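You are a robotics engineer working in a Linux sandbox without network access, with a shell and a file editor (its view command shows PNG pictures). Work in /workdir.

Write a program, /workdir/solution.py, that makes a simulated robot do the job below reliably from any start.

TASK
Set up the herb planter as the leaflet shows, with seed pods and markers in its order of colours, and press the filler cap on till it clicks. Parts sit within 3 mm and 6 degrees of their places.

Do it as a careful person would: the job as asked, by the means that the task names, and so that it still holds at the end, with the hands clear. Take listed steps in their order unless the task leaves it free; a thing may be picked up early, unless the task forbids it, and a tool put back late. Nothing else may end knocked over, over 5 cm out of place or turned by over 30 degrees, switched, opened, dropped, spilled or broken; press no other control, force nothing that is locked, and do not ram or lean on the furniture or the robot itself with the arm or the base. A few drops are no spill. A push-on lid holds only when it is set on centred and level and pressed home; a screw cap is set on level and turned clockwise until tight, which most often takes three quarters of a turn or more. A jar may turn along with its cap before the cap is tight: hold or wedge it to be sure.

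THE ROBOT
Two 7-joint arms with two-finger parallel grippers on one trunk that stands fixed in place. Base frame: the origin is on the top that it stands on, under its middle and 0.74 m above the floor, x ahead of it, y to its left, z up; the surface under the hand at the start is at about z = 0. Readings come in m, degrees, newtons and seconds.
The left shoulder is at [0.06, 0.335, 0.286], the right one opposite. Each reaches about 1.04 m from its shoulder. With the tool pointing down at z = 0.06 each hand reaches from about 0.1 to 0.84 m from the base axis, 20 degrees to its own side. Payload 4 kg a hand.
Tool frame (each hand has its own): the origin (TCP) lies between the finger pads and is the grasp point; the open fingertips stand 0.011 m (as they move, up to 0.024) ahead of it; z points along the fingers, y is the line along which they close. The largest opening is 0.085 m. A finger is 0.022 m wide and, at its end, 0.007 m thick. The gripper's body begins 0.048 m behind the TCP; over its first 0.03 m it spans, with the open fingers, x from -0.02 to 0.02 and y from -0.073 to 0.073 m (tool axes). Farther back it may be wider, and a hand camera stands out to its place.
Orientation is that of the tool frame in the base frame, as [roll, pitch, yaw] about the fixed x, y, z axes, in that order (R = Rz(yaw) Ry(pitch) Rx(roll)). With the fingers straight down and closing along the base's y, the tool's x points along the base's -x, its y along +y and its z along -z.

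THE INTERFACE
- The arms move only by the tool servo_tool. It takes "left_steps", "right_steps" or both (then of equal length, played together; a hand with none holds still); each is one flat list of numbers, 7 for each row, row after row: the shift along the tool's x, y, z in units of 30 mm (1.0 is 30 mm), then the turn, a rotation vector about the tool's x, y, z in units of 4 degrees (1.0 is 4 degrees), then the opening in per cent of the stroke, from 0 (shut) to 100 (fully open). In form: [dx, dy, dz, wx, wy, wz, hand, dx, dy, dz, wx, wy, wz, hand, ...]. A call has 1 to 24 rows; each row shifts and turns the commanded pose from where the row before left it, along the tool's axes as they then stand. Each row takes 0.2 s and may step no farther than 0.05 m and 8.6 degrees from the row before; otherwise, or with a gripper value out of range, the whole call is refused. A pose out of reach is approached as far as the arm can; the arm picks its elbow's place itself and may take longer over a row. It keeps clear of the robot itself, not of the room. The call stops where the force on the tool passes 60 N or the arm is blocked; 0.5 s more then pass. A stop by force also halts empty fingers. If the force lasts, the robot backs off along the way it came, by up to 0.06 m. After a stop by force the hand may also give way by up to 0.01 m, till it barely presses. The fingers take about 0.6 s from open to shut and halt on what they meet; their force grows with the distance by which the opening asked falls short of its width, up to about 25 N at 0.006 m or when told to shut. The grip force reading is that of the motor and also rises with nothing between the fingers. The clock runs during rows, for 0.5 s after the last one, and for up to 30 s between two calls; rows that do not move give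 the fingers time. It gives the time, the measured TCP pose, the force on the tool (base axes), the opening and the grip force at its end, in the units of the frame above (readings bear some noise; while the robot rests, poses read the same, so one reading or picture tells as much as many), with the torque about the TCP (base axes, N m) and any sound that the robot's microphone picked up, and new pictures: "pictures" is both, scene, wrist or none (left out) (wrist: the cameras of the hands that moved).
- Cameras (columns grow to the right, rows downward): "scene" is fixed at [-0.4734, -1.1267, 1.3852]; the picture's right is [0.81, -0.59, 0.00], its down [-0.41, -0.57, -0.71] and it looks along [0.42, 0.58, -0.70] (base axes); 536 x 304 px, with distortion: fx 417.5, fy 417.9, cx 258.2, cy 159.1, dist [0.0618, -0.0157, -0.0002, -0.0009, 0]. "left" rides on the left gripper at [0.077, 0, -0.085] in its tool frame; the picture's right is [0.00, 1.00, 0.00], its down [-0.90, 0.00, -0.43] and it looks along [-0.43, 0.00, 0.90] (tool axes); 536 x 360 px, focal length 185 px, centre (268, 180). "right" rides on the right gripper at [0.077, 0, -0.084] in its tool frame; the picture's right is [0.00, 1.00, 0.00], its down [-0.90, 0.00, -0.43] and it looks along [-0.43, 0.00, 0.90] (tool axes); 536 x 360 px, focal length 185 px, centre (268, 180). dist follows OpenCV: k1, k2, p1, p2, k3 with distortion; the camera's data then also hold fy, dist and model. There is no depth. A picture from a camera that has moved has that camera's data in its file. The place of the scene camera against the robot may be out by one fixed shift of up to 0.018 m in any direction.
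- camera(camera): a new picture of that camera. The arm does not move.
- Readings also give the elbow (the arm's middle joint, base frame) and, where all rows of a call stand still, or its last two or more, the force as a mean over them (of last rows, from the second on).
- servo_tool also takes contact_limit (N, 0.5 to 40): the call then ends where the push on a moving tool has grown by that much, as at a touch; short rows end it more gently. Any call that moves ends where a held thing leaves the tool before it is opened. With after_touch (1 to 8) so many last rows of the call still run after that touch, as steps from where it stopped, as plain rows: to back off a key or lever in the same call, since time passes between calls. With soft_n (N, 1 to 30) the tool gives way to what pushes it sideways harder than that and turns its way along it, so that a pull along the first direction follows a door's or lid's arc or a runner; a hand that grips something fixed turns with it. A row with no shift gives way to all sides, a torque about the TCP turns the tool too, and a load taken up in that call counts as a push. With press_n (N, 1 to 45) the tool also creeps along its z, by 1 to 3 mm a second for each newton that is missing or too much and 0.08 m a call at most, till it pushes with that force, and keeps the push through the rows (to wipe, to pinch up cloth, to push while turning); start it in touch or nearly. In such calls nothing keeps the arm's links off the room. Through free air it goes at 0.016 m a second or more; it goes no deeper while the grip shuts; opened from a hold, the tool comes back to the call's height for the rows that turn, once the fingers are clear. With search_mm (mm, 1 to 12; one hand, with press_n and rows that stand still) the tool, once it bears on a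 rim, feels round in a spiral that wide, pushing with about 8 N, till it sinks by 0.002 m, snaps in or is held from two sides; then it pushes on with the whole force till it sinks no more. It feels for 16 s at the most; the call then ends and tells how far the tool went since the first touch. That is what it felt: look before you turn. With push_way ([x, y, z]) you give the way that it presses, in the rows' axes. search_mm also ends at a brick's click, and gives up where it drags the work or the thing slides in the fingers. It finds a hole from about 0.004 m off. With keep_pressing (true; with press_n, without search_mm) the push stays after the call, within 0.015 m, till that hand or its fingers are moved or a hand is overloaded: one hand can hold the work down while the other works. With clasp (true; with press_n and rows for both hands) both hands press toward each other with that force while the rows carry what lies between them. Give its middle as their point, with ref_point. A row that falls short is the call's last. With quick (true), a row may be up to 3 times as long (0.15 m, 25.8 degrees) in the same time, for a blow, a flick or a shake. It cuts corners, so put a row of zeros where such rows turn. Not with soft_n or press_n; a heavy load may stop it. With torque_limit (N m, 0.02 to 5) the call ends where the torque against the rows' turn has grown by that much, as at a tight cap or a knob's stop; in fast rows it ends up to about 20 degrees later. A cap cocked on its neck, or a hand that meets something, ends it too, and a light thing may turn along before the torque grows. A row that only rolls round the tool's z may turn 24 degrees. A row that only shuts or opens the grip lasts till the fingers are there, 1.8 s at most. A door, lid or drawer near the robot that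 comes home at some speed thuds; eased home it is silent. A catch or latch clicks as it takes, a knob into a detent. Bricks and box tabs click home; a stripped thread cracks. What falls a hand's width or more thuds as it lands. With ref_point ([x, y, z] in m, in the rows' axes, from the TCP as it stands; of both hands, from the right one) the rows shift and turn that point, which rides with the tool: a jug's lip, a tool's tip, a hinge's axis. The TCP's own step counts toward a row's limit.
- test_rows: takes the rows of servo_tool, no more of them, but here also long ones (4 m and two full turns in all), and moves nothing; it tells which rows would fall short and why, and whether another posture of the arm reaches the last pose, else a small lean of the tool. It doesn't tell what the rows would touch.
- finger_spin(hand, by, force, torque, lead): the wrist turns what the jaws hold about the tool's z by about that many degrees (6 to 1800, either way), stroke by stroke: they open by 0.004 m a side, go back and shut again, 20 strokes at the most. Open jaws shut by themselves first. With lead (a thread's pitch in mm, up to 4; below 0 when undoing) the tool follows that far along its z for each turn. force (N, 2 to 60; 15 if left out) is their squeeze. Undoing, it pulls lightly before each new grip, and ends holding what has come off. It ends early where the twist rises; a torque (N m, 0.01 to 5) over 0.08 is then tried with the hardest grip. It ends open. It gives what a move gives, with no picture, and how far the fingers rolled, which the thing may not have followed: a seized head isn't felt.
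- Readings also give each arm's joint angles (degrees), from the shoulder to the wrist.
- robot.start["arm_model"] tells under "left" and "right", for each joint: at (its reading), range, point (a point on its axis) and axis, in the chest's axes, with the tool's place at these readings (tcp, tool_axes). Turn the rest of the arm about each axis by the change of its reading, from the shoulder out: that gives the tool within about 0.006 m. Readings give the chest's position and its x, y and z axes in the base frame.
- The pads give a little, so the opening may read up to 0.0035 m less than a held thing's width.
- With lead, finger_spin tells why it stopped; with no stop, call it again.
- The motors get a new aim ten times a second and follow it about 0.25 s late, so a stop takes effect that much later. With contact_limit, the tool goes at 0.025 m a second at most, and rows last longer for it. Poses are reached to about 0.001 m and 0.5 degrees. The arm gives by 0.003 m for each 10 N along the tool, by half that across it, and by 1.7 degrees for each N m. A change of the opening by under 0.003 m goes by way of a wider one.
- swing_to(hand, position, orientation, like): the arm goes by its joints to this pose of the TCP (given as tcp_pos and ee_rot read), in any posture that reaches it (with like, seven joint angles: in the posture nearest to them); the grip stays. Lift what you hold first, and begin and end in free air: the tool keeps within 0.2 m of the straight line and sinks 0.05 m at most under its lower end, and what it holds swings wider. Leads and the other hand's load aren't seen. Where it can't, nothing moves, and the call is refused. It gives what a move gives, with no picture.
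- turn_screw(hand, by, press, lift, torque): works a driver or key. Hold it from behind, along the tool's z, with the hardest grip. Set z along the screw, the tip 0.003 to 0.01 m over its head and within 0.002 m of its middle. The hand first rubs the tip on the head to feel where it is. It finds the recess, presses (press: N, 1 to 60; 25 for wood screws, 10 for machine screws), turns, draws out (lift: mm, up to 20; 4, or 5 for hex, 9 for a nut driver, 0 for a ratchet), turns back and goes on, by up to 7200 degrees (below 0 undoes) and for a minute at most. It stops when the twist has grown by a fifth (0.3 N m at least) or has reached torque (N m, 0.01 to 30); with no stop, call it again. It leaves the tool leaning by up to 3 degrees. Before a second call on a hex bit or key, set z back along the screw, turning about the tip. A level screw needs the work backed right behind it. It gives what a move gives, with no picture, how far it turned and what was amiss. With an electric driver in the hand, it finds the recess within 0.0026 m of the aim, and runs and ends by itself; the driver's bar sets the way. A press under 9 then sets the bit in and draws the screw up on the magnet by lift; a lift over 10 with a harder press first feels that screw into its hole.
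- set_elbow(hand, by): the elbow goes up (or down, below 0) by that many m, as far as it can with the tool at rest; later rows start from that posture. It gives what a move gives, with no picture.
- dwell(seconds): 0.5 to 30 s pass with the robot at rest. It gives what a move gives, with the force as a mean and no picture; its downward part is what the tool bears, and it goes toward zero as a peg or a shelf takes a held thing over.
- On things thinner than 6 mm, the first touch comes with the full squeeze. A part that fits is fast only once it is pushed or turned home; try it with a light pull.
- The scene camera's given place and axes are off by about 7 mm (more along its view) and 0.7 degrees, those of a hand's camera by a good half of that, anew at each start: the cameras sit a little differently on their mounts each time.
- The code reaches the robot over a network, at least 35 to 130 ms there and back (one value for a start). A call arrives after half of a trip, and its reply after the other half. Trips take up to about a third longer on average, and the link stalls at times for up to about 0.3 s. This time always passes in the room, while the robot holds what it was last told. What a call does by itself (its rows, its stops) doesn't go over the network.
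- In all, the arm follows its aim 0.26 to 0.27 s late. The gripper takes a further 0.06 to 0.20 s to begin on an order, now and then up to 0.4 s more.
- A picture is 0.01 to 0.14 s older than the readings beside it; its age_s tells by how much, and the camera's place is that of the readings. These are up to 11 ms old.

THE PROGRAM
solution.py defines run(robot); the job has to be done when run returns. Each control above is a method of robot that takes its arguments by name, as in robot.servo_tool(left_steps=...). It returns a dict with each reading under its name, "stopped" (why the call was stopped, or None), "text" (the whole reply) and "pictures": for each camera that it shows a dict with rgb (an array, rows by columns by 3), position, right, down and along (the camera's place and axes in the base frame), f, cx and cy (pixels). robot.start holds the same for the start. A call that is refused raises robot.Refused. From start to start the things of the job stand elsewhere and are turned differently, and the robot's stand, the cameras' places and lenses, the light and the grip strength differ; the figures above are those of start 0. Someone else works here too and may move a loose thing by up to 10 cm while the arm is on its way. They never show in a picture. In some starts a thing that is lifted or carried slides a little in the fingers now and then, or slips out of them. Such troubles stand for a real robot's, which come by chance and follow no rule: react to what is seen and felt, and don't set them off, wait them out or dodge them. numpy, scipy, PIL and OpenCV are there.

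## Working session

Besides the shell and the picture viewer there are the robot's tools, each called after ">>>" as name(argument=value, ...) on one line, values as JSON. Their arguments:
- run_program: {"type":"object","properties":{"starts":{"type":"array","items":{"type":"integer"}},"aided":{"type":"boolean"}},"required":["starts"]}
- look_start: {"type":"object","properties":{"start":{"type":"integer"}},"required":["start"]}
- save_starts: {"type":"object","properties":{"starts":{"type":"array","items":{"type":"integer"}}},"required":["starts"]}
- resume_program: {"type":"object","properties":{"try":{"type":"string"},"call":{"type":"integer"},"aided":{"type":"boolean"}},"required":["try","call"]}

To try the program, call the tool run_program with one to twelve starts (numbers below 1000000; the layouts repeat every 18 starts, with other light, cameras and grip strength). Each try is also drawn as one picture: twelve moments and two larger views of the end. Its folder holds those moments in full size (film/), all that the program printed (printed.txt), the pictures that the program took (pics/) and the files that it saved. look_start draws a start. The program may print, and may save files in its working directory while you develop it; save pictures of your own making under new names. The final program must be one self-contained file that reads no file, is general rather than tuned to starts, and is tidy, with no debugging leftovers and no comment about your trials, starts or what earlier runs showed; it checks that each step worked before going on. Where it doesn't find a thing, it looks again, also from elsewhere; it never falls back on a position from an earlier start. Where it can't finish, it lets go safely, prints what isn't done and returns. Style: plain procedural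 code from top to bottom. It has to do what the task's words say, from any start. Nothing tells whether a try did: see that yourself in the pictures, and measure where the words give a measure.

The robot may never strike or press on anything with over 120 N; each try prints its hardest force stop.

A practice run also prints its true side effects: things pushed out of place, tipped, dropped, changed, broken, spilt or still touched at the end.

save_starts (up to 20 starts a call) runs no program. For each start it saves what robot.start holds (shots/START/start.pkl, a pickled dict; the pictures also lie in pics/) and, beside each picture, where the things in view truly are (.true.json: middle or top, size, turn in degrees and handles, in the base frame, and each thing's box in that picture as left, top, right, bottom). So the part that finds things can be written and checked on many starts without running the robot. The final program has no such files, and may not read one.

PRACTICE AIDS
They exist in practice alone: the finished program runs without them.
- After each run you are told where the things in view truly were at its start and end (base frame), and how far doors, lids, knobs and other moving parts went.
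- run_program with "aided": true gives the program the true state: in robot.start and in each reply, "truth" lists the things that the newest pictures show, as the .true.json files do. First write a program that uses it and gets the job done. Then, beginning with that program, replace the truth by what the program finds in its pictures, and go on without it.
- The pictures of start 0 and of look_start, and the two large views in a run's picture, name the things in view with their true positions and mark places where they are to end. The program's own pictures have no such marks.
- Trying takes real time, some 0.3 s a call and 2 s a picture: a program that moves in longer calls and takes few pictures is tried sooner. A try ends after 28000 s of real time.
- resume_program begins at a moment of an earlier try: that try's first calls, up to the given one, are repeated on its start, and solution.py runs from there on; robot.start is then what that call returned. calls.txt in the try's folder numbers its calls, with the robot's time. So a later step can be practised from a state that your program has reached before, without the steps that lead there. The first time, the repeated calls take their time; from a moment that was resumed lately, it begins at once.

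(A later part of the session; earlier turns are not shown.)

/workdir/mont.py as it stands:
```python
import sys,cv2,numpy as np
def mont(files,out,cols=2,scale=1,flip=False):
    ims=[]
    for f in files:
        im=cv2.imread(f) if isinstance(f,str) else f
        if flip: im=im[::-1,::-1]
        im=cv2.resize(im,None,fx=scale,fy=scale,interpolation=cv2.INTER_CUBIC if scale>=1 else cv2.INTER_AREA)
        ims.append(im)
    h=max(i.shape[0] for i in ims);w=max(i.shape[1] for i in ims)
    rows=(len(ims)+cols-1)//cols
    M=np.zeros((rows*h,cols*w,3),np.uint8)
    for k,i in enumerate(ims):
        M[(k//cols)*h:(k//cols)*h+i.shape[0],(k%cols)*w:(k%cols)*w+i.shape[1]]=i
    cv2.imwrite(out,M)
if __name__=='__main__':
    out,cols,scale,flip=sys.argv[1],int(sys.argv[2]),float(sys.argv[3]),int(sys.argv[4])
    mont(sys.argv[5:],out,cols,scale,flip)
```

```bash
cd /workdir && cat src/e_finding.py src/f_room.py
```

```text
# ---------------------------------------------------------------- finding things

TABLE = (np.array([-0.12, -0.9]), np.array([0.82, 0.9]))
# Hue, its leeway and the least saturation of each colour.
HUES = dict(red=(2, 13, 0.45), orange=(22, 9, 0.68), yellow=(50, 10, 0.62), green=(102, 33, 0.42),
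            blue=(217, 20, 0.42), purple=(283, 30, 0.32), tank=(140, 55, 0.12))


def ramp(x, low, high):
    return np.clip((x - low) / (high - low), 0, 1)


def tone_map(rgb, tone):
    """How much each pixel looks like a tone, from 0 to 1."""
    hue, saturation, value = cv2.split(cv2.cvtColor(rgb, cv2.COLOR_RGB2HSV))
    if tone == 'black':
        return ramp(value, 75, 50) * ramp(value * saturation, 24, 14)
    if tone == 'white':
        return rgb[..., 2] / 255
    if tone == 'ink':
        grey = cv2.GaussianBlur(rgb.mean(2), (0, 0), 0.8)
        return 1 - (grey + 10) / (cv2.morphologyEx(grey, cv2.MORPH_CLOSE, np.ones((25, 25), np.uint8)) + 10)
    if tone == 'ring':
        ridge = cv2.morphologyEx(rgb[..., 2], cv2.MORPH_TOPHAT, np.ones((7, 7), np.uint8))
        return ramp(ridge / (value + 20), 0.02, 0.16)
    centre, leeway, least = HUES[tone]
    return (ramp(abs((hue - centre + 180) % 360 - 180), leeway * 1.25, leeway * 0.75)
            * ramp(saturation, least - 0.06, least + 0.06) * ramp(value, 15, 35))


def toned(view, tone):
    if tone not in view:
        view[tone] = np.uint8(255 * np.clip(tone_map(np.float32(view['rgb']), tone), 0, 1))
    return view[tone]


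def agreement(w, views, tone, points, sights=None):
    """How far the views that show these points (rows, columns, 3) agree that they have the tone."""
    total, weight = np.zeros((2,) + points.shape[:2], np.float32)
    for view, sight in zip(views, sights or itertools.repeat(1)):
        if np.any(sight):
            pixels = project(view, camera(w, view), points)
            shown = sample(view['free'], pixels) * sight
            total += sample(toned(view, tone), pixels) * shown / 255
            weight += shown
    return total / (weight + 0.3)


def grid(area, step, z):
    x, y = np.meshgrid(*[np.arange(a, b, step) for a, b in zip(*area)], indexing='ij')
    return np.float32(np.dstack([x, y, np.full_like(x, z)]))


def sights_of(w, views, area, step, z):
    """For each view, which cells of a grid it shows."""
    coarse, size = grid(area, 0.015, z), grid(area, step, z).shape[1::-1]
    return [cv2.resize(np.float32(in_sight(w, view, coarse.reshape(-1, 3))).reshape(coarse.shape[:2]), size) for view in views]


def find_large(w, views, kind, area=TABLE):
    """The tank or the deck, by its shape from above."""
    plate = SHAPES[kind][0]
    z, (length, breadth) = plate['rings'][1, 0, 2], plate['rings'][1].max(0)[:2]
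    floor = FLOORS[1] * 0.7 * (kind == 'deck')
    cells = grid(area, 0.004, z + floor)
    seen = agreement(w, views, plate['tone'], cells, sights_of(w, views, area, 0.004, z + floor))
    seen = np.pad(seen, 42, mode='edge')
    around, found = grid(([-0.168] * 2, [0.17] * 2), 0.004, 0), []
    for yaw in range(0, 180, 3):
        x, y, _ = (around @ turn(UP, yaw)).transpose(2, 0, 1)
        outside = np.maximum(abs(x) - length, abs(y) - breadth)
        inside = outside < 0
        for hole_x, _, radius in np.array(HOLES.get(kind, [])[:4]) / 1000:
            inside &= np.hypot(x - hole_x, y) > radius
        counted = (outside < 0.008) if kind == 'deck' else (abs(outside) < 0.02)
        kernel = np.float32(counted * (inside - inside[counted].mean()))
        score = cv2.matchTemplate(seen, kernel, cv2.TM_CCORR) / (kernel ** 2).sum()
        best = np.unravel_index(score.argmax(), score.shape)
        found.append((score[best], yaw, np.r_[cells[best][:2], floor]))
    _, yaw, p = max(found, key=lambda each: each[0])
    trials = [new_thing(kind, p, turn(UP, yaw - half)) for half in ((0, 180) if kind == 'deck' else (180,))]
    for trial in trials:
        fit(w, [trial], views, (8, 6, 4, 3), give=(10, 10, 3, 2, 2, 5))
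    return max(trials, key=lambda trial: trial['match'])


def views_of(w, views, point, count, but=()):
    """The nearest views that show a point."""
    near = sorted(views, key=lambda view: np.linalg.norm(camera(w, view)[0] - point))
    return list(itertools.islice((view for view in near if in_sight(w, view, point[None], but)[0]), count))


def lowest(thing):
    return to_world(thing, corners(thing['kind']))[:, 2].min()


def highest(thing):
    return to_world(thing, corners(thing['kind']))[:, 2].max()


def resting(kind, fallen):
    """The orientations in which a loose part can stand, or lie."""
    if fallen:
        return [turn(UP, yaw) @ turn([1, 0, 0], LYING[kind]) for yaw in range(0, 360, 30)] + [turn([1, 0, 0], 180)]
    return [turn(UP, -yaw) for yaw in range(0, 1 if kind in ROUND else 180, 30)]


def ground(w, thing, views):
    """Sets a part that all but rests on the table or a board exactly on it, and fits it again."""
    floor = min(FLOORS, key=lambda z: abs(z - lowest(thing)))
    rest = min((0, LYING.get(thing['kind'], 0), 180), key=lambda degrees: abs(degrees - tilt(thing)))
    if abs(lowest(thing) - floor) < 0.004 and abs(tilt(thing) - rest) < (5 if thing['kind'] == 'dome' else 9):
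        trial, centre = dict(thing), middle(thing)
        trial['R'] = turn(unit(np.cross(UP, thing['R'][:, 2])), rest - tilt(thing)) @ thing['R']
        trial['p'] = thing['p'] + centre - middle(trial)
        trial['p'][2] += floor - lowest(trial)
        fit(w, [trial], views, (2, 1.5), give=(5, 5, 0.01, 0.01, 0.01, 10), but=[thing])
        if trial['match'] > thing['match'] - 0.08:
            thing.update(trial)


def spots(w, views, tone, area, sights):
    """Places at which the views agree on a tone, the clearest first."""
    heights = (0.004, 0.012) if tone == 'ring' else (0.008, 0.02, 0.038, 0.062)
    cells = np.array([grid(area, 0.0025, z) for z in heights])
    layers = np.array([agreement(w, views, tone, layer, sights) for layer in cells])
    if tone == 'ring':
        radius = np.linalg.norm(grid(([-0.035] * 2, [0.036] * 2), 0.0025, 0), axis=2)
        ring, beside = np.exp(-((radius - 0.0227) / 0.002) ** 2), np.exp(-((abs(radius - 0.0227) - 0.007) / 0.002) ** 2)
        layers = np.array([cv2.filter2D(layer, -1, ring / ring.sum() - beside / beside.sum()) for layer in layers])
    else:
        layers = ndimage.gaussian_filter(layers, (0, 1, 1) if tone in COLOURS + ('orange', 'blue') else (0, 5, 5))
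    wide = ndimage.gaussian_filter(layers, (0, 3, 3)) * 0.3 * (tone != 'ring') + layers
    peaks = (wide == ndimage.maximum_filter(wide, (9, 15, 15))) & (layers > (0.14 if tone == 'ring' else 0.25))
    log('spots', tone, np.round(np.sort(layers[peaks])[::-1], 2))  # DEV
    return np.float64(cells[peaks][np.argsort(-wide[peaks])][:10])


def centred(w, views, tone, spot, z):
    """The middle of the patch of a tone near a spot, at a height."""
    cells = grid((spot[:2] - 0.04, spot[:2] + 0.04), 0.002, z)
    seen = agreement(w, views, tone, cells) ** 3 + 1e-6
    for _ in range(3 * (tone != 'ring')):
        weight = seen * (np.linalg.norm((cells - spot)[..., :2], axis=2) < 0.026)
        spot = np.tensordot(weight, cells, 2) / (weight.sum() + 1e-9)
    return spot[:2]


def identify(w, views, spot, kinds, tone):
    """The part, of these kinds, whose outline fits best at a spot."""
    views, trials = views_of(w, views, spot, 6), []
    for fallen in (False, True):
        for kind in kinds:
            for R in resting(kind, fallen):
                trial = new_thing(kind, np.zeros(3), R, tone if tone in COLOURS else None)
                mark = middle(trial) if kind == 'cup' else to_world(trial, SHAPES[kind][0]['centre'])
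                z = 0.004 - lowest(trial)
                if abs(z + mark[2] - spot[2]) < 0.045:
                    trial['p'] = np.r_[centred(w, views, tone, spot, z + mark[2]) - mark[:2], z]
                    fit(w, [trial], views[:3], (6, 4, 2), give=(6, 6, 3, 4, 4, 15))
                    trials.append(trial)
        for trial in sorted(trials, key=lambda trial: -trial['match'])[:3]:
            fit(w, [trial], views, (3, 2, 1.5, 1.5), give=(5, 5, 3, 6, 6, 10))
            trial['sure'] = trial['match'] * (-0.006 < lowest(trial) < 0.016)
        best = max(trials, key=lambda trial: trial.get('sure', 0), default={})
        if best.get('sure', 0) > (0.5 if tone == 'ring' else 0.75):
            break
    log('   spot', spot, best and name(best), best.get('sure', 0), best.get('seen'), best and round(tilt(best)))  # DEV
    if best.get('sure', 0) < 0.5:
        return None
    best['since'] = min(view['time'] for view in views)
    ground(w, best, views)
    return best


def missing(w):
    """Kind and colour of each small part that has not been found."""
    wanted = (list(itertools.product(('pod', 'marker'), COLOURS)) + [('cap', None), ('gauge', None)]
              + [('cup', None), ('dome', None)] * 4)
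    for thing in w['things']:
        if (thing['kind'], thing['colour']) in wanted:
            wanted.remove((thing['kind'], thing['colour']))
    return wanted


def find_parts(w, views, area):
    """Adds to the known things the missing parts that the views show within an area."""
    area = np.maximum(area[0], w['table'][0]), np.minimum(area[1], w['table'][1])
    sights, marks = sights_of(w, views, area, 0.0025, 0.03), dict(cap='blue', gauge='orange', cup='black', dome='ring')
    for tone in dict.fromkeys(colour or marks[kind] for kind, colour in missing(w)):
        colour, found = tone if tone in COLOURS else None, []
        kinds = [kind for kind, own in dict.fromkeys(missing(w)) if (own or marks[kind]) == tone]
        for spot in spots(w, views, tone, area, sights):
            taken = [thing for thing in found if thing['sure'] > (0.58 if tone == 'ring' else 0.7)]
            if all(sum(thing['kind'] == kind for thing in taken) >= missing(w).count((kind, colour)) for kind in kinds):
                break
            if distance([solid for thing in w['things'] + taken for solid in solids_of(thing)], spot) > 0:
                found += filter(None, [identify(w, views, spot, kinds, tone)])
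        for thing in sorted(found, key=lambda thing: -thing['sure']):
            others = [solid for known in w['things'] for solid in solids_of(known)]
            if (thing['kind'], colour) in missing(w) and distance(others, middle(thing)) > 0.001:
                w['things'].append(thing)


# ---------------------------------------------------------------- the leaflet and the walls

# The printed sheet in mm from the middle of its lower edge: its size, the frame of the view from above, and the
# three rows of drawn parts (pods of step 6, finished planter, view from above) that give the order of colours.
TABLE_DEPTH = 0.78
SHEET, FRAME = (420, 300), ((19, 11), (183, 79))
SWATCHES = [[(-74, 152), (-59, 147), (-41, 140), (-26, 135)], [(-142, 72), (-122, 64), (-97, 55), (-77, 47)],
            [(38, 22), (76, 22), (124, 22), (162, 22)]]


def sheet_pose(tank, back, yaw, lean):
    axes = tank['R'] @ turn(UP, yaw) @ turn([1, 0, 0], 90 - lean)
    return to_world(tank, [0, back / 1000, 0]), axes


def flattened(w, views, p, R, step, image):
    """What the views that face a sheet show on it: their pictures, and where each one counts."""
    points, pictures, counts = p + grid(([-0.3, -0.01], [0.3, 0.31]), step, 0) @ R.T, [], []
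    for view in views:
        cam = camera(w, view)
        if unit(cam[0] - points.mean((0, 1))) @ R[:, 2] > 0.45:
            pixels = project(view, cam, points)
            pictures.append(sample(image(view), pixels))
            counts.append(sample(view['free'], pixels))
    return np.array(pictures), np.array(counts)


def find_leaflet(w, views, tank):
    """The leaflet's pose: the plane behind the tank on which the views agree, and the printed frame on it."""
    def discord(guess):
        ink, counts = flattened(w, views, *sheet_pose(tank, *guess), 0.006, lambda view: toned(view, 'ink'))
        if len(ink) < 2:
            return 0
        ink = (ink / 255 - 0.17) * counts
        squares = (ink ** 2).sum(0)
        return -(ink.sum(0) ** 2 - squares).sum() / ((squares * (counts.sum(0) - 1).clip(0)).sum() + 1)
    guess = min(itertools.product(range(110, 300, 8), (0,), (20, 30, 40)), key=discord)
    plane = minimize(discord, guess, method='Nelder-Mead', options=dict(
        initial_simplex=guess + np.vstack([np.zeros(3), np.diag([5, 3, 4])]), xatol=0.3, fatol=0.01))
    if plane.fun > -0.45:
        return None
    p, R = sheet_pose(tank, *plane.x)
    ink, counts = flattened(w, views, p, R, 0.001, lambda view: toned(view, 'ink'))
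    ink = np.float32((ink * counts).sum(0) / (counts.sum(0) + 0.01))
    frame = np.zeros(np.subtract(*FRAME[::-1]) + 13, np.float32)
    frame[5:-5, 5:-5], frame[8:-8, 8:-8] = 1, 0
    frame = cv2.GaussianBlur(frame, (0, 0), 1) - cv2.GaussianBlur(frame, (0, 0), 3)
    score = cv2.matchTemplate(ink[:, :130], frame, cv2.TM_CCORR)
    shift = np.array(np.unravel_index(score.argmax(), score.shape)) + 6 - (300, 10) - FRAME[0]
    return p + R[:, :2] @ shift / 1000, R


def read_order(w, views, p, R):
    """The colours from left to right as the leaflet shows them; None where it is too unclear."""
    pictures, counts = flattened(w, views, p, R, 0.001, lambda view: view['rgb'])
    sheet = np.log((pictures * counts[..., None]).sum(0) / (counts.sum(0)[..., None] + 0.01) + 15)
    sheet -= sheet.mean(2, keepdims=True)
    likeness = np.zeros((4, 4))
    for row in SWATCHES:
        for place, (u, v) in enumerate(np.add(row, (300, 10))):
            tint = sheet[u - 3:u + 4, v - 2:v + 3].mean((0, 1)) - np.median(sheet[u - 20:u + 21, v - 10:v + 21], (0, 1))
            likeness[place] += unit(np.array(TINTS)) @ tint / (np.linalg.norm(tint) + 0.05)
    orders = sorted(itertools.permutations(range(4)), key=lambda order: -likeness[range(4), order].sum())
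    best, second = (likeness[range(4), order].sum() for order in orders[:2])
    log('order', orders[0], best, second)  # DEV
    return [COLOURS[k] for k in orders[0]] if best > 5 and best - second > 1 else None


def find_bounds(w, views, tank):
    """The free table top: between the dark lines of the back wall, the left wall and the next bench."""
    x, y, _ = tank['p']
    area = np.array([0.0, y - 0.9]), np.array([x + 0.6, y + 0.9])
    cells = grid(area, 0.004, 0)
    ink = agreement(w, views, 'ink', cells, sights_of(w, views, area, 0.004, 0))
    xs, ys = cells[:, 0, 0], cells[0, :, 1]
    across = np.percentile(ink[:, abs(abs(ys - y) - 0.42) < 0.17], 35, axis=1) * (xs > x + 0.22)
    along = np.percentile(ink[xs < x + 0.25], 30, axis=0)
    along -= ndimage.median_filter(along, 21)
    lines = [(xs, across), (ys, along * (ys > y + 0.45)), (ys, along * (ys < y - 0.45))]
    log('bounds', [round(float(darkness.max()), 2) for _, darkness in lines])  # DEV
    return [float(places[darkness.argmax()]) if darkness.max() > 0.04 else None for places, darkness in lines]


def furnish(w, leaflet, bounds):
    """Enters the table, the walls, the next bench and the leaflet with its stand as things to keep clear of."""
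    (p, R), (back, left, right), (across, high) = leaflet, bounds, np.divide(SHEET, 2000)
    w['table'] = np.array([back - TABLE_DEPTH, right]), np.array([back, left])
    w['sheet'] = leaflet
    w['leaflet'] = [(p + R @ [0, high, -0.004], R, np.array([across, high, 0.004]), 0.0)]
    w['room'] = [half_space([0, 0, 0], UP), half_space([back - 0.004, 0, 0], [-1, 0, 0]),
                 half_space([0, left - 0.004, 0], [0, -1, 0]),
                 (p + R @ [0, high, -0.1], R, np.array([across, high, 0.1]), 0.0),
                 (np.array([0.3, right - 0.53, 0.0]), np.eye(3), np.array([0.6, 0.5, 0.12]), 0.0)]
```

```bash
cd /workdir && cat src/g_looking.py src/h_planning.py
```

```text
# ---------------------------------------------------------------- looking round

def ring_pose(w, hand, bearing, radius, z, lean=0, roll=180):
    """Tool poses given by their bearing and distance from the shoulder."""
    radius, z = np.asarray(radius)[..., None], np.asarray(z)[..., None]
    p = w['arm'][hand]['shoulder'] * [1, 1, 0] + turn(UP, bearing)[..., 0] * radius + UP * z
    return p, pointing_down(np.add(bearing, roll), lean)


def free_poses(w, hand, room, *choices):
    """Those of all the ring poses made from these choices that the hand can take with room to spare."""
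    p, R = ring_pose(w, hand, *np.transpose(list(itertools.product(*choices))))
    keep = ease(w, hand, p, R) > 6
    p, R, solids = p[keep], R[keep], obstacles(w, hand, parked=True) + [half_space(UP * CRUISE, UP)]
    keep = clearance(w, hand, p, R, OPEN, solids) > room
    return p[keep], R[keep]


def choose_parking(w):
    """For each hand, a pose as far out to its own side as the room allows."""
    bearings = dict(left=range(55, -30, -5), right=range(-55, 30, 5))
    poses = {hand: free_poses(w, hand, 0.02, bearings[hand], [0.33], [0.34]) for hand in HANDS}
    w['park'] = {hand: (p[0], R[0]) if len(p) else pose(w, hand) for hand, (p, R) in poses.items()}


def park(w, hand):
    if w['park'] and not is_at(w, hand, *w['park'][hand]):
        travel(w, hand, *w['park'][hand])


def sight_lines(view, cam, points):
    """The directions from points to one or more cameras, and what each look is worth (0 to 1)."""
    rays = cam[0] - points
    shown = sample(view['free'], project(view, cam, points).reshape(-1, len(points), 2)).reshape(rays.shape[:-1])
    return unit(rays), shown * ramp(np.linalg.norm(rays, axis=-1), 0.5, 0.22) * ramp(unit(rays)[..., 2], 0.35, 0.6)


def survey(w, points, wanted, views=(), hands=HANDS, most=10):
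    """Takes pictures till each point has been seen well `wanted` times, from different sides; gives the views."""
    views, need, earlier = list(views), np.full(len(points), float(wanted)), []

    def worth(directions, quality):
        for old, old_quality in earlier:
            quality = quality * (1 - old_quality * ramp(dot(directions, old), 0.88, 0.99))
        return np.minimum(quality, need)

    def count(view):
        directions, quality = sight_lines(view, camera(w, view), points)
        inside = [thing for thing in w['things'] if distance(solids_of(thing), points).max() < 0.004]
        need[:] -= worth(directions, quality * (0.2 + 0.8 * in_sight(w, view, points, inside)))
        earlier.append((directions, quality))
    for view in views:
        count(view)
    for hand in sorted(hands, key=lambda hand: abs(w['arm'][hand]['shoulder'][1] - points[:, 1].mean())):
        if hand in w['held'] or need.mean() < 0.05:
            continue
        p, R = free_poses(w, hand, 0.02, range(-100, 101, 15), (0.22, 0.31, 0.41, 0.52), (0.18, 0.27), (-25, 0, 25),
                          (75, 125, 180, 235, 285))
        lens = dict(next(view for view in w['views'] if view['hand'] == hand), tool=pose(w, hand), gap=OPEN)
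        lens['free'] = finger_mask(w, lens)
        places, axes = camera(w, dict(lens, tool=(p, R)))
        lines, fresh = sight_lines(lens, (places[:, None], axes), points), np.ones(len(p))
        for _ in range(most):
            gain, here = worth(*lines).sum(1) * fresh, pose(w, hand)
            if gain.max(initial=0) < 0.3 + 0.03 * len(points):
                break
            best = np.argmax(gain / (1 + np.linalg.norm(p - here[0], axis=1) + angle(R[..., 0], here[1][:, 0]) / 300))
            fresh[best], w['gap'][hand] = 0, OPEN
            park(w, other(hand))
            if travel(w, hand, p[best], R[best]):
                views.append(look(w, hand))
                count(views[-1])
    log('survey', len(points), 'views', len(views), 'need', need.mean())  # DEV
    return views


def table_points(w, area):
    points = grid((np.maximum(area[0], w['table'][0]), np.minimum(area[1], w['table'][1])), 0.045, 0.03).reshape(-1, 3)
    return np.float64(points[distance(w['room'][1:] + TRUNK + [column(w, hand) for hand in HANDS], points) > 0.015])


def first_look(w):
    """From high up, finds the tank, the leaflet and the walls; tells whether all of them were found."""
    w['room'] = [half_space(UP * CRUISE, UP), half_space([0.62, 0, 0], [-1, 0, 0]),
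                 half_space([0, max(0.45, pose(w, 'left')[0][1] + 0.09), 0], [0, -1, 0])]
    w['views'] = [make_view(w, hand, w['robot'].start) for hand in HANDS]
    rounds = [[(42, 0.46, 0.3, 35, 318), (20, 0.37, 0.3, 30, 310), (50, 0.4, 0.32, -25), (15, 0.4, 0.32, -25),
               (-25, 0.4, 0.32, -25), (-50, 0.28, 0.28), (-10, 0.28, 0.28), (35, 0.28, 0.28), (70, 0.28, 0.28)],
              [(60, 0.5, 0.33, -25), (55, 0.42, 0.3, 30, 300), (35, 0.42, 0.33, -25), (0, 0.42, 0.33, -25)]]
    for poses in rounds:
        for ring in poses:
            if travel(w, 'right', *ring_pose(w, 'right', *ring)):
                look(w, 'right')
        w['things'] = []
        tank = find_large(w, w['views'], 'tank')
        w['things'] = [tank]
        calibrate(w, [tank], w['views'])
        leaflet, bounds = find_leaflet(w, w['views'], tank), find_bounds(w, w['views'], tank)
        if tank['match'] > 0.6 and leaflet and None not in bounds:
            furnish(w, leaflet, bounds)
            choose_parking(w)
            return True
    return False


def level(thing, z):
    thing['p'], thing['R'] = np.r_[middle(thing)[:2], z], turn(unit(np.cross(thing['R'][:, 2], UP)), tilt(thing)) @ thing['R']


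def calibrate(w, things, views):
    """Fits the large parts together with the places of the cameras on the hands."""
    fit(w, things, views, (8, 6, 5, 4, 3, 2, 1.5, 1.5), give=(10, 10, 3, 2, 2, 5), mounts=True)
    level(known(w, 'tank'), 0)
    for view in w['views']:
        view['free'] = finger_mask(w, view)
    log('calibrate', [(t['kind'], np.round(t['p'], 4).tolist(), round(tilt(t), 1), round(float(t['match']), 2)) for t in things], *[np.round(m * 1000, 1) for m in w['mount'].values()])  # DEV


def colour_order(w):
    """Reads the order of colours from the leaflet, from closer up where it is unclear."""
    p, R = w['sheet']
    for wanted in (2, 4, 0):
        order = read_order(w, w['views'], p, R)
        if order or not wanted:
            return order
        survey(w, p + np.c_[np.concatenate(SWATCHES), np.full(12, 5)] @ R.T / 1000, wanted, most=wanted)


def search(w, near=None, views=()):
    """Looks for the missing parts: round a place first, then all over the table."""
    areas = [w['table']] if near is None else [(near[:2] - 0.15, near[:2] + 0.15), w['table']]
    for area in areas:
        views = survey(w, table_points(w, area), 2.2, views)
        if not known(w, 'deck'):
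            deck = find_large(w, views, 'deck', w['table'])
            deck['since'] = min(view['time'] for view in views)
            calibrate(w, [deck, known(w, 'tank')], views)
            w['things'] += [deck] * int(deck['match'] > 0.6)
        find_parts(w, views, area)
        audit(w)  # DEV
        if known(w, 'deck') and not missing(w):
            return


def track(w, thing, view):
    """Fits a thing again in a new view: True if it is still there, False if not, None if the view can't tell."""
    trial = dict(thing)
    fit(w, [trial], [view], (5, 3, 2, 1.5), give=(3, 3, 1, 1, 1, 3), but=[thing])
    clear = trial['seen'] > 25 and np.linalg.norm(camera(w, view)[0] - thing['p']) < 0.32
    if trial['match'] > (0.35 if thing['kind'] == 'dome' else 0.45):
        shift = np.linalg.norm(middle(trial) - middle(thing))
        return trial if shift < 0.008 else False
    return False if clear else None


def check_parts(w, view, target):
    """Checks in a new view that the target and the parts near it are where they were; looks for those that aren't."""
    gone = []
    for thing in w['things']:
        if thing['kind'] != 'tank' and 'seat' not in thing and np.linalg.norm(thing['p'] - target['p']) < 0.2:
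            found = track(w, thing, view)
            if found is False or thing is target and not found:
                gone.append(thing)
                log('GONE', name(thing), thing['p'], found)  # DEV
            elif thing is target:
                if np.linalg.norm(middle(found) - middle(thing)) > 0.003:
                    thing['since'] = view['time']
                views = views_of(w, [each for each in w['views'] if each['time'] >= thing['since']], middle(thing), 4, [thing])
                thing.update(found)
                fit(w, [thing], views or [view], (2, 1.5), give=(3, 3, 2, 2, 2, 3))
                if thing['kind'] != 'deck':
                    ground(w, thing, views or [view])
    for thing in gone:
        forget(w, thing)
    return gone


# ---------------------------------------------------------------- planning

LEANS = (0, 10, -10, 20, -20, 30, -30, 40, -40, 50, -50)
FULL_MARKS = 1.7


def seat_pose(base, kind, column_x):
    """Where a part's foot and axes are to end on its base: the tank for the deck, the deck for the others."""
    x, y, z, _ = SEATS[kind]
    return to_world(base, np.divide([column_x if x is None else x, y, z], 1000)), base['R'].copy()


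def base_of(w, kind):
    return known(w, 'tank' if kind == 'deck' else 'deck')


def hold_for(thing, spin, lean, across):
    """A part's foot and axes in the tool frame, for fingers that are spun about its axis and lean against it.

    The pads' corner nearest to the foot stays above the part's limit, and off its axis by so much that the pads
    get a long hold and, where the part lies, keep off the table.
    """
    R, low, slope = pointing_down(spin, lean), GRIPS[thing['kind']][1] / 1000, np.radians(abs(lean))
    off, top = max(0.011 * (1 - abs(lean) / 45), -0.006), corners(thing['kind'])[:, 2].max()
    if 45 < tilt(thing) < 135 and abs(lean) < 80:
        above_floor = to_world(thing, UP * top)[2] - lowest(thing)
        off = max(off, 0.022 * np.cos(slope) - above_floor + 0.0012)
        low = min(low, top - 0.007 - off * np.tan(slope))
    side = 1 if lean >= 0 else -1
    corner = -side * turn(UP, spin)[:, 0] * off + UP * low
    return R.T @ (R @ [side * 0.011, 0, fingertip(across)] - corner), R.T


def tool_pose(p, R, hold):
    """The tool's pose with the held part at (p, R); R may be a stack."""
    axes = R @ hold[1].T
    return p - axes @ hold[0], axes


def lifted(p, R, gap, load=None):
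    """The poses straight above at which the hand and its load are at cruising height."""
    points = hand_points(gap)[0] if load is None else np.vstack([hand_points(gap)[0], load])
    return p + UP * (CRUISE + 0.014 - p[..., 2] - (R[..., 2, :] @ points.T).min(-1))[..., None]


def rate(w, hand, p, R, gaps, solids, load):
    """How good tool poses are to go straight down to and up from; minus infinity where they won't do."""
    top = lifted(p, R, gaps[0], load)
    slack = np.minimum(ease(w, hand, p, R), ease(w, hand, top, R))
    room = np.where(slack > 0, 0.008, 0)
    for at, gap, carried in ((p, gaps[1], None), (p, gaps[0], None), (p + UP * 0.012, gaps[1], None),
                             (p + UP * 0.036, gaps[1], None), (top, gaps[1], load)):
        some = room > 0.0004
        if some.any():
            room[some] = np.minimum(room[some], clearance(w, hand, at[some], R[some], gap, solids, carried))
    score = np.where(room > 0.0004, np.sqrt(ramp(room, 0, 0.008)) + 0.7 * ramp(slack, 0, 20), -np.inf)
    for failed_hand, failed_p, failed_R in w['failed']:
        alike = (np.linalg.norm(p - failed_p, axis=1) < 0.02) & (angle(R[..., 0], failed_R[:, 0]) < 25)
        score -= 0.6 * alike * (failed_hand == hand)
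    return score


def spins_about(kind, R):
    """The orientations in which a part looks the same as at R, and what each costs."""
    spins = np.arange(0, 360, 15 if kind in ROUND else 180 if kind == 'marker' else 360)
    return R @ turn(UP, spins), 0.8 * (spins > 0) * (kind == 'marker')


def best_setting(w, hand, thing, hold, across, p, R):
    """The best way to set a held part down at (p, R): its score and the part's axes."""
    axes, cost = spins_about(thing['kind'], R)
    score = rate(w, hand, *tool_pose(p, axes, hold), (across, across + 0.008), obstacles(w, hand, thing, True),
                 points_in_hand(thing['kind'], hold)) - cost
    return score.max(), axes[score.argmax()]


def grasps(w, thing, hand, lean):
    """Yields the ways in which a hand can pick a part up at this lean: the best spin for each opening."""
    kind, across = thing['kind'], GRIPS[thing['kind']][0] / 1000
    sides = dict(deck=[(90, across, 0), (270, across, 0)],
                 marker=[(0, across, 0), (180, across, 0), (90, 0.0315, 0.7), (270, 0.0315, 0.7)]).get(kind, [(0, across, 0)])
    axes = thing['R'] @ turn(UP, np.arange(0, 360, 15 if kind in ROUND else 360))
    solids = obstacles(w, hand, thing, True) + [half_space(UP * max(0, lowest(thing) - 0.0005), UP)]
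    for spin, across, cost in sides:
        hold = hold_for(thing, spin, lean, across)
        p, R = tool_pose(thing['p'], axes, hold)
        cost += abs(lean) / 70 + ramp(angle(R[..., 2], -UP), 40, 60) + 2 * abs(R[:, 2, 1])
        for spare, narrow in ((0.026, 0), (0.012, 0.3)):
            score = rate(w, hand, p, R, (across, across + spare), solids, points_in_hand(kind, hold)) - cost - narrow
            if score.max() > -np.inf:
                yield dict(score=score.max(), hand=hand, thing=thing, hold=hold, across=across, gap=across + spare,
                           spin=thing['R'].T @ axes[score.argmax()], lean=lean)
            if score.max() > 1.3 - cost.min():
                break


def plan_move(w, things, goals, leans=LEANS):
    """A good grasp with which one of the things can be set at one of its goals: (key, foot, axes). None if none."""
    best = dict(total=-np.inf)
    hands = sorted(HANDS, key=lambda hand: is_at(w, hand, *w['park'][hand]))
    for lean, hand, thing in itertools.product(leans, hands, things):
        if best['total'] > 2 * FULL_MARKS - 0.25 - abs(lean) / 70:
            break
        for grasp in grasps(w, thing, hand, lean):
            for key, p, R in goals(thing):
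                if grasp['score'] + FULL_MARKS > best['total'] + 0.15:
                    total = grasp['score'] + best_setting(w, hand, thing, grasp['hold'], grasp['across'], p, R)[0]
                    if total > best['total']:
                        best = dict(grasp, total=total, goal=key)
    return best if 'goal' in best else None
```

```bash
cd /workdir && cat src/i_handling.py src/k_job.py dv.py lg.sh t7.py; ls runs | tail -50
```

```text
# ---------------------------------------------------------------- handling

# Shifts in mm, along and across the pads, at which a part that bears on a rim is tried again.
HOPS = sorted(itertools.product(np.arange(-3, 4) * 1.2, (-1.0, 0, 1.0)), key=lambda hop: np.hypot(hop[0], 2 * hop[1]))


def holding(w, hand):
    across = w['held'][hand]['across']
    return max(across - 0.005, 0.002) < width(w, hand) < across + 0.004


def rise(w, hand, slow=0.025):
    """Straight up to cruising height, gently for the first stretch."""
    p, R = pose(w, hand)
    top = lifted(p, R, width(w, hand), load_points(w, hand))
    if top[2] > p[2]:
        clear = p + UP * min(slow, top[2] - p[2])
        follow(w, hand, line((p, R), clear, R, 0.007) + line((clear, R), top, R, 0.025))


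def let_go(w, hand):
    w['held'].pop(hand, None)
    grip(w, hand, min(width(w, hand) + 0.008, OPEN))
    rise(w, hand)


def open_wide(w, hand, p, R):
    """Has the fingers open out of the camera's way where a pose leaves room for that."""
    roomy = clearance(w, hand, p[None], R[None], OPEN, obstacles(w, hand))[0] > 0.006
    w['gap'][hand] = OPEN if roomy else w['gap'][hand]


def pick(w, plan):
    """Picks a part up as planned, looking at it on the way down; tells whether it is in the hand."""
    hand, thing, gap = plan['hand'], plan['thing'], plan['gap']
    log('PICK', name(thing), hand, 'lean', plan['lean'], 'total %.1f' % plan['total'], thing['p'], 'tilt %.0f' % tilt(thing), 'goal', plan['goal'])  # DEV
    p, R = tool_pose(thing['p'], thing['R'] @ plan['spin'], plan['hold'])
    top = lifted(p, R, gap, points_in_hand(thing['kind'], plan['hold']))
    park(w, other(hand))
    w['gap'][hand] = gap
    open_wide(w, hand, top, R)
    if not travel(w, hand, top, R):
        w['failed'].append((hand, p, R))
        return False
    for height in (None, 0.008):
        if height:
            w['gap'][hand] = gap
            above = highest(thing) + height - p[2] - (hand_points(gap)[0] @ R[2]).min()
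            go(w, hand, np.r_[p[:2], pose(w, hand)[0][2]], R)
            go(w, hand, p + UP * above, R, step=0.015)
        gone = check_parts(w, look(w, hand), thing)
        audit(w, [thing])  # DEV
        if gone:
            rise(w, hand)
            search(w, gone[0]['p'])
            return False
        p, R = tool_pose(thing['p'], thing['R'] @ plan['spin'], plan['hold'])
    settle(w, hand, p, R, 0.0007)
    if go(w, hand, p, R, step=0.005, contact_limit=4):
        settle(w, hand, p, R, 0.0007, 3)
    if pose(w, hand)[0][2] < p[2] + 0.003:
        at, axes = pose(w, hand)
        thing.update(across=plan['across'], origin=(thing['p'], thing['R']),
                     hold=(axes.T @ (thing['p'] - at) * [1, 0, 1], plan['hold'][1] @ plan['spin'].T))
        w['held'][hand] = thing
        grip(w, hand, 0)
        if holding(w, hand):
            rise(w, hand, SEATS[thing['kind']][3] / 1000 + 0.01)
            return True
        del w['held'][hand]
        grip(w, hand, gap)
    log('PICK FAILED')  # DEV
    w['failed'].append((hand, p, R))
    rise(w, hand)
    forget(w, thing)
    search(w, thing['p'])
    return False


def measure_hold(w, hand, view):
    """Finds how the part sits between the pads, where it can slide and swivel."""
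    thing, (p, R) = w['held'][hand], view['tool']
    foot, axes = thing['hold']
    thing.update(p=p + R @ foot, R=R @ axes)
    trials = []
    for shifts in ([(0, 0, 0)], itertools.product((-0.005, 0, 0.005), (0, 0.005, 0.01), (-12, 0, 12))):
        for x, z, swivel_by in shifts:
            swung = R @ turn([0, 1, 0], swivel_by)
            trial = dict(thing, p=p + R @ [x, 0, z] + swung @ foot, R=swung @ axes)
            fit(w, [trial], [view], (4, 3, 2, 1.5), give=(2, 0.2, 2, 0.3, 3, 0.3), but=[thing], axes=R)
            trial['sure'] = trial['match'] - (0.12 if trial['match'] > 0.55 else 1) * bool(trials)
            trials.append(trial)
        best = max(trials, key=lambda trial: trial['sure'])
        if best['match'] > 0.6:
            break
    log('  hold', name(thing), 'match %.2f %d first %.2f' % (best['match'], best['seen'], trials[0]['match']), 'shift', np.round(R.T @ (best['p'] - thing['p']) * 1000, 1), np.round(Rotation.from_matrix(R.T @ best['R'] @ axes.T).as_rotvec(degrees=True), 1))  # DEV
    audit(w, [thing, best])  # DEV
    if best['match'] > 0.4:
        thing.update(p=best['p'], R=best['R'], hold=(R.T @ (best['p'] - p), R.T @ best['R']))


def lower(w, hand, p, R, short):
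    """Goes down till the part bears, and hops about where that is on a rim; tells whether it came down to p."""
    across = unit(R[:, 1] * [1, 1, 0])
    for hop in HOPS:
        aim = p + np.array([np.cross(across, UP), across]).T @ hop / 1000
        settle(w, hand, aim, R)
        go(w, hand, aim - UP * 0.008, R, step=0.003, contact_limit=4)
        at = pose(w, hand)[0]
        log('  lower', hop, np.round((at - p) * 1000, 1))  # DEV
        if not holding(w, hand) or at[2] < p[2] + short:
            return holding(w, hand)
        go(w, hand, at + UP * 0.003, R)
    return False


def put(w, hand, p, R, depth):
    """Brings the held part over the pose (p, R) and lowers it there, `depth` deep into its seat."""
    thing = w['held'][hand]
    for _ in range(3):
        score, axes = best_setting(w, hand, thing, thing['hold'], thing['across'], p, R)
        log('PUT', name(thing), 'score %.1f' % score, p)  # DEV
        if score == -np.inf or not holding(w, hand):
            return False
        at, to = tool_pose(p, axes, thing['hold'])
        if travel(w, hand, lifted(at, to, thing['across'], load_points(w, hand)), to):
            for height in (depth + 0.014, depth + 0.004):
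                if holding(w, hand):
                    measure_hold(w, hand, look(w, hand))
                    at, to = tool_pose(p, axes, thing['hold'])
                    go(w, hand, at + UP * height, to, step=0.012)
            if holding(w, hand) and lower(w, hand, at, to, max(0.0035, min(depth / 2, 0.005))):
                return True
            rise(w, hand)
        w['failed'].append((hand, at, to))
    return False


def press(w, hand, forces):
    """Presses straight down, harder each time, till a click is heard."""
    for force in forces:
        if 'snap' not in w['heard']:
            rest(w, hand, 6, press_n=force, push_way=(-pose(w, hand)[1][2]).tolist())


# ---------------------------------------------------------------- the job

STEPS = dict(deck=1, cap=1, gauge=1, cup=4, pod=4, marker=4, dome=4)


def seated(w, kind):
    return [thing for thing in w['things'] if thing['kind'] == kind and 'seat' in thing]


def open_seats(w, thing):
    """The seats that are free for a part: column, foot and axes."""
    kind = thing['kind']
    columns = [COLUMNS[w['order'].index(thing['colour'])]] if thing['colour'] else COLUMNS[:STEPS[kind]]
    taken = [each['seat'] for each in seated(w, kind)]
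    return [(x, *seat_pose(base_of(w, kind), kind, x)) for x in columns if x not in taken]


def confirm(w, hand, thing, column_x):
    """Looks whether a part that has been let go sits in its seat."""
    kind = thing['kind']
    thing['p'], thing['R'] = seat_pose(base_of(w, kind), kind, column_x)
    thing.update(seat=column_x, since=w['read']['t'])
    open_wide(w, hand, *pose(w, hand))
    grip(w, hand, w['gap'][hand])
    view = look(w, hand)
    if kind == 'deck':
        views = survey(w, to_world(thing, [(x / 1000, 0, 0.006) for x in COLUMNS]), 2, [view], [hand], 3)
        calibrate(w, [thing, known(w, 'tank')], views)
        audit(w, [thing])  # DEV
        level(thing, LEDGE / 1000)
        return True
    found = track(w, thing, view)
    log('CONFIRM', name(thing), found and ('%.2f %d' % (found['match'], found['seen']), np.round((found['p'] - thing['p']) * 1000, 1), round(tilt(found), 1)))  # DEV
    audit(w, [thing])  # DEV
    return True


def install(w, plan):
    """Takes one part to its seat."""
    hand, thing, kind = plan['hand'], plan['thing'], plan['thing']['kind']
    if not pick(w, plan):
        return
    w['heard'] = ''
    if put(w, hand, *seat_pose(base_of(w, kind), kind, plan['goal']), SEATS[kind][3] / 1000):
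        if kind == 'cap':
            press(w, hand, (14, 17, 20))
        let_go(w, hand)
        confirm(w, hand, thing, plan['goal'])
        return
    log('PUT FAILED', holding(w, hand))  # DEV
    if holding(w, hand):
        put(w, hand, *thing['origin'], 0.03)
    near = pose(w, hand)[0]
    let_go(w, hand)
    forget(w, thing)
    search(w, near)


def do_step(w, kind):
    """Installs all parts of one kind; tells whether they are all in place."""
    for _ in range(STEPS[kind] + 5):
        loose = [thing for thing in w['things'] if thing['kind'] == kind and 'seat' not in thing]
        if len(seated(w, kind)) == STEPS[kind]:
            break
        plan = plan_move(w, loose, lambda thing: open_seats(w, thing))
        if plan:
            install(w, plan)
        elif loose:
            log('NO PLAN', kind)  # DEV
            break
        else:
            search(w)
    return len(seated(w, kind)) == STEPS[kind]


def run(robot):
    w = begin(robot)
    if not first_look(w):
        print('Not done: the planter, its leaflet or the walls round them were not found.')
        return
    w['order'] = colour_order(w)
    search(w, views=w['views'])
    for kind in STEPS:
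        if not do_step(w, kind):
            print('Not done:', kind)
            if kind == 'deck':
                break
    for hand in HANDS:
        park(w, hand)
    finish(w)  # DEV
# offline helpers: build the module from src and load recorded views
import glob,pickle,sys,types,importlib,numpy as np,cv2,time
from mont import mont
np.set_printoptions(precision=4,suppress=True,linewidth=200)
def build():
    files=sorted(glob.glob('/workdir/src/[a-k]_*.py'));files.insert(1,'/workdir/src/dev.py')
    src=''.join(open(f).read()+'\n' for f in files);open('/workdir/tmp/S.py','w').write(src);sys.path.insert(0,'/workdir/tmp')
    import S;return S
S=build()
RUNS={int(d.split('start')[1]):d for d in sorted(glob.glob('/workdir/runs/01[01]_start*'))}
def world(k):
    return S.begin(types.SimpleNamespace(start=pickle.load(open(f'/workdir/shots/{k%18}/start.pkl','rb'))))
def addview(w,f):
    d=pickle.load(open(f,'rb'))
    if 'hand' in d: h=d['hand'];pic=dict(d['pic'],rgb=d['rgb']);tr=d['r'].get('truth')
    else: h='left' if '/L_' in f else 'right';pic=d['pic'];tr=d.get('truth')
    w['read']=d['r'];v=S.make_view(w,h,dict(d['r'],pictures={h:pic}));v['raw']=pic['rgb'];v['truth']=tr;v['file']=f;w['views'].append(v);return v
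def load(k,d=None):
    w=world(k)
    for f in sorted(glob.glob((d or RUNS[k])+'/v*.pkl')):addview(w,f)
    return w
KIND={'planter deck':'deck','pod cup':'cup','sprouting dome':'dome','filler cap':'cap','float gauge':'gauge'}
COL=dict(basil='green',chive='purple',dill='yellow',thyme='red')
def truth(views):
    T={}
    for v in views:
        for t in v['truth'] or []:T[t['name'],tuple(t['centre'])]=t
    out=[]
    for (n,c),t in T.items():
        kind=KIND.get(n) or ('pod' if 'seed' in n else 'marker' if 'marker' in n else None)
        if kind is None:continue
        th=S.new_thing(kind,np.array(c)-[0,0,t['size'][2]/2],S.turn(S.UP,t['yaw']),COL.get(n.split()[0]));th['c']=np.array(c);th['tilt']=t['tilt'];out.append(th)
    return out
def draw(w,v,things,scale=2,crop=None,edges=True):
    cam=S.camera(w,v);im=cv2.resize(v['raw'][...,::-1],None,fx=scale,fy=scale,interpolation=cv2.INTER_CUBIC)
    cs,_=cv2.findContours(np.uint8(v['free']),cv2.RETR_LIST,cv2.CHAIN_APPROX_NONE);cv2.polylines(im,[np.int32(c*scale+scale//2) for c in cs],True,(0,255,255),1)
    for t in things:
        if ((S.middle(t)-cam[0])@cam[1])[2]<0.03:continue
        P,N,C=S.outline(t,v,cam);P=S.to_world(t,P);uv=S.project(v,cam,P);ok=S.in_sight(w,v,P,[t])
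        if not ok.any():continue
        off,st=S.find_edges(v,uv,N,C,1.5);hit=np.minimum(st/0.5,1)*np.exp(-0.5*(off/0.8)**2)
        for q,o,hh in zip(uv,ok,hit):
            if o:cv2.circle(im,tuple(np.int32(((q+0.5)*scale-0.5)*16)),8*max(1,scale//3),(255,255,0) if hh>0.5 else (255,0,255),-1,cv2.LINE_AA,4)
    if crop is not None:
        c=np.int32((S.project(v,cam,crop[0])+0.5)*scale);r=crop[1];im=cv2.copyMakeBorder(im,r,r,r,r,0);c=np.clip(c,0,[536*scale-1,360*scale-1]);im=im[c[1]:c[1]+2*r,c[0]:c[0]+2*r]
    return im[::-1,::-1].copy()
def loadcal(k):
    w=world(k);w['mount'],w['things']=pickle.load(open(f'/workdir/tmp/cal{k}.pkl','rb'))
    for f in sorted(glob.glob(RUNS[k]+'/v*.pkl')):addview(w,f)
    return w
def loadworld(k):
    w=world(k);w.update(pickle.load(open(f'/workdir/tmp/world{k}.pkl','rb')))
    for f in sorted(glob.glob(RUNS[k]+'/v*.pkl')):addview(w,f)
    return w
def strip(w,t,V,n=5,scale=6,r=130):
    vs=S.views_of(w,V,S.middle(t),n,[t]);return [draw(w,v,[t],scale,(S.middle(t),r)) for v in vs]+[np.zeros((2*r,2*r,3),np.uint8)]*(n-len(vs))
def rundir(d,upto=999,start=None):
    import re
    k=int(re.search(r'start(\d+)',d).group(1));w=world(k);fs=sorted(glob.glob(f'/workdir/runs/{d}/v*.pkl'))[:upto]
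    st=pickle.load(open(fs[-1],'rb'))['state'];w['mount']=st['mount']
    for f in fs:
        v=addview(w,f);v['held']=bool(pickle.load(open(f,'rb'))['state']['held'])
    w['all']=list(w['views']);w['views']=[v for v in w['views'] if not v['held']];w.update({a:b for a,b in st.items() if b is not None});return w
#!/bin/bash
# compact log of a run
grep -v '^   pic\|spot\|^ 0\.\|^elbow' runs/$1/printed.txt | awk '!/^   \./ || /stopped|heard|left the|blocked/' | grep -v 'changed by as much' | sed 's/np.float64//g; s/array//g; s/  */ /g; s/\[ /[/g' | cut -c1-${2:-200}
from dv import *
S.log=lambda *a:None
for k in map(int,sys.argv[1:]):
    w=world(k);w.update(pickle.load(open(f'/workdir/tmp/world{k}.pkl','rb')));S.choose_parking(w);S.level(w['things'][0],0);out=[];t0=time.time()
    order=dict(zip(S.COLOURS,S.COLUMNS))
    for kind in('deck','cap','gauge','cup','pod','marker','dome'):
        free=list(S.COLUMNS)
        while True:
            things=[t for t in w['things'] if t['kind']==kind and 'seat' not in t]
            if not things:break
            goals=lambda t:[(c,*S.seat_pose(S.base_of(w,kind),kind,c)) for c in([order[t['colour']]] if t['colour'] else free if kind in('cup','dome') else [0])]
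            pl=S.plan_move(w,things,goals)
            if pl is None:t=things[0];c=goals(t)[0][0];out.append('%s:NONE(%s %d)'%(S.name(t),np.round(t['p'],2),sum(len(list(S.grasps(w,t,h,l))) for h in S.HANDS for l in S.LEANS)))
            else:t=pl['thing'];c=pl['goal'];out.append('%s:%s%d/%.1f'%(kind[:3],pl['hand'][0],pl['lean'],pl['total']))
            t['p'],t['R']=S.seat_pose(S.base_of(w,kind),kind,c);t['seat']=c
            if c in free:free.remove(c)
    print(k,round(time.time()-t0),np.round(w['park']['left'][0][:2],2),' '.join(out),flush=True)
002_start1
003_start0
004_start0
005_start0
006_start0
007_start0
008_start0
009_start0
010_start10
010_start12
010_start3
010_start9
011_start0
011_start1
011_start11
011_start13
011_start14
011_start15
011_start2
011_start4
011_start5
011_start6
011_start7
011_start8
012_start0
012_start10
012_start13
012_start4
013_start10
```

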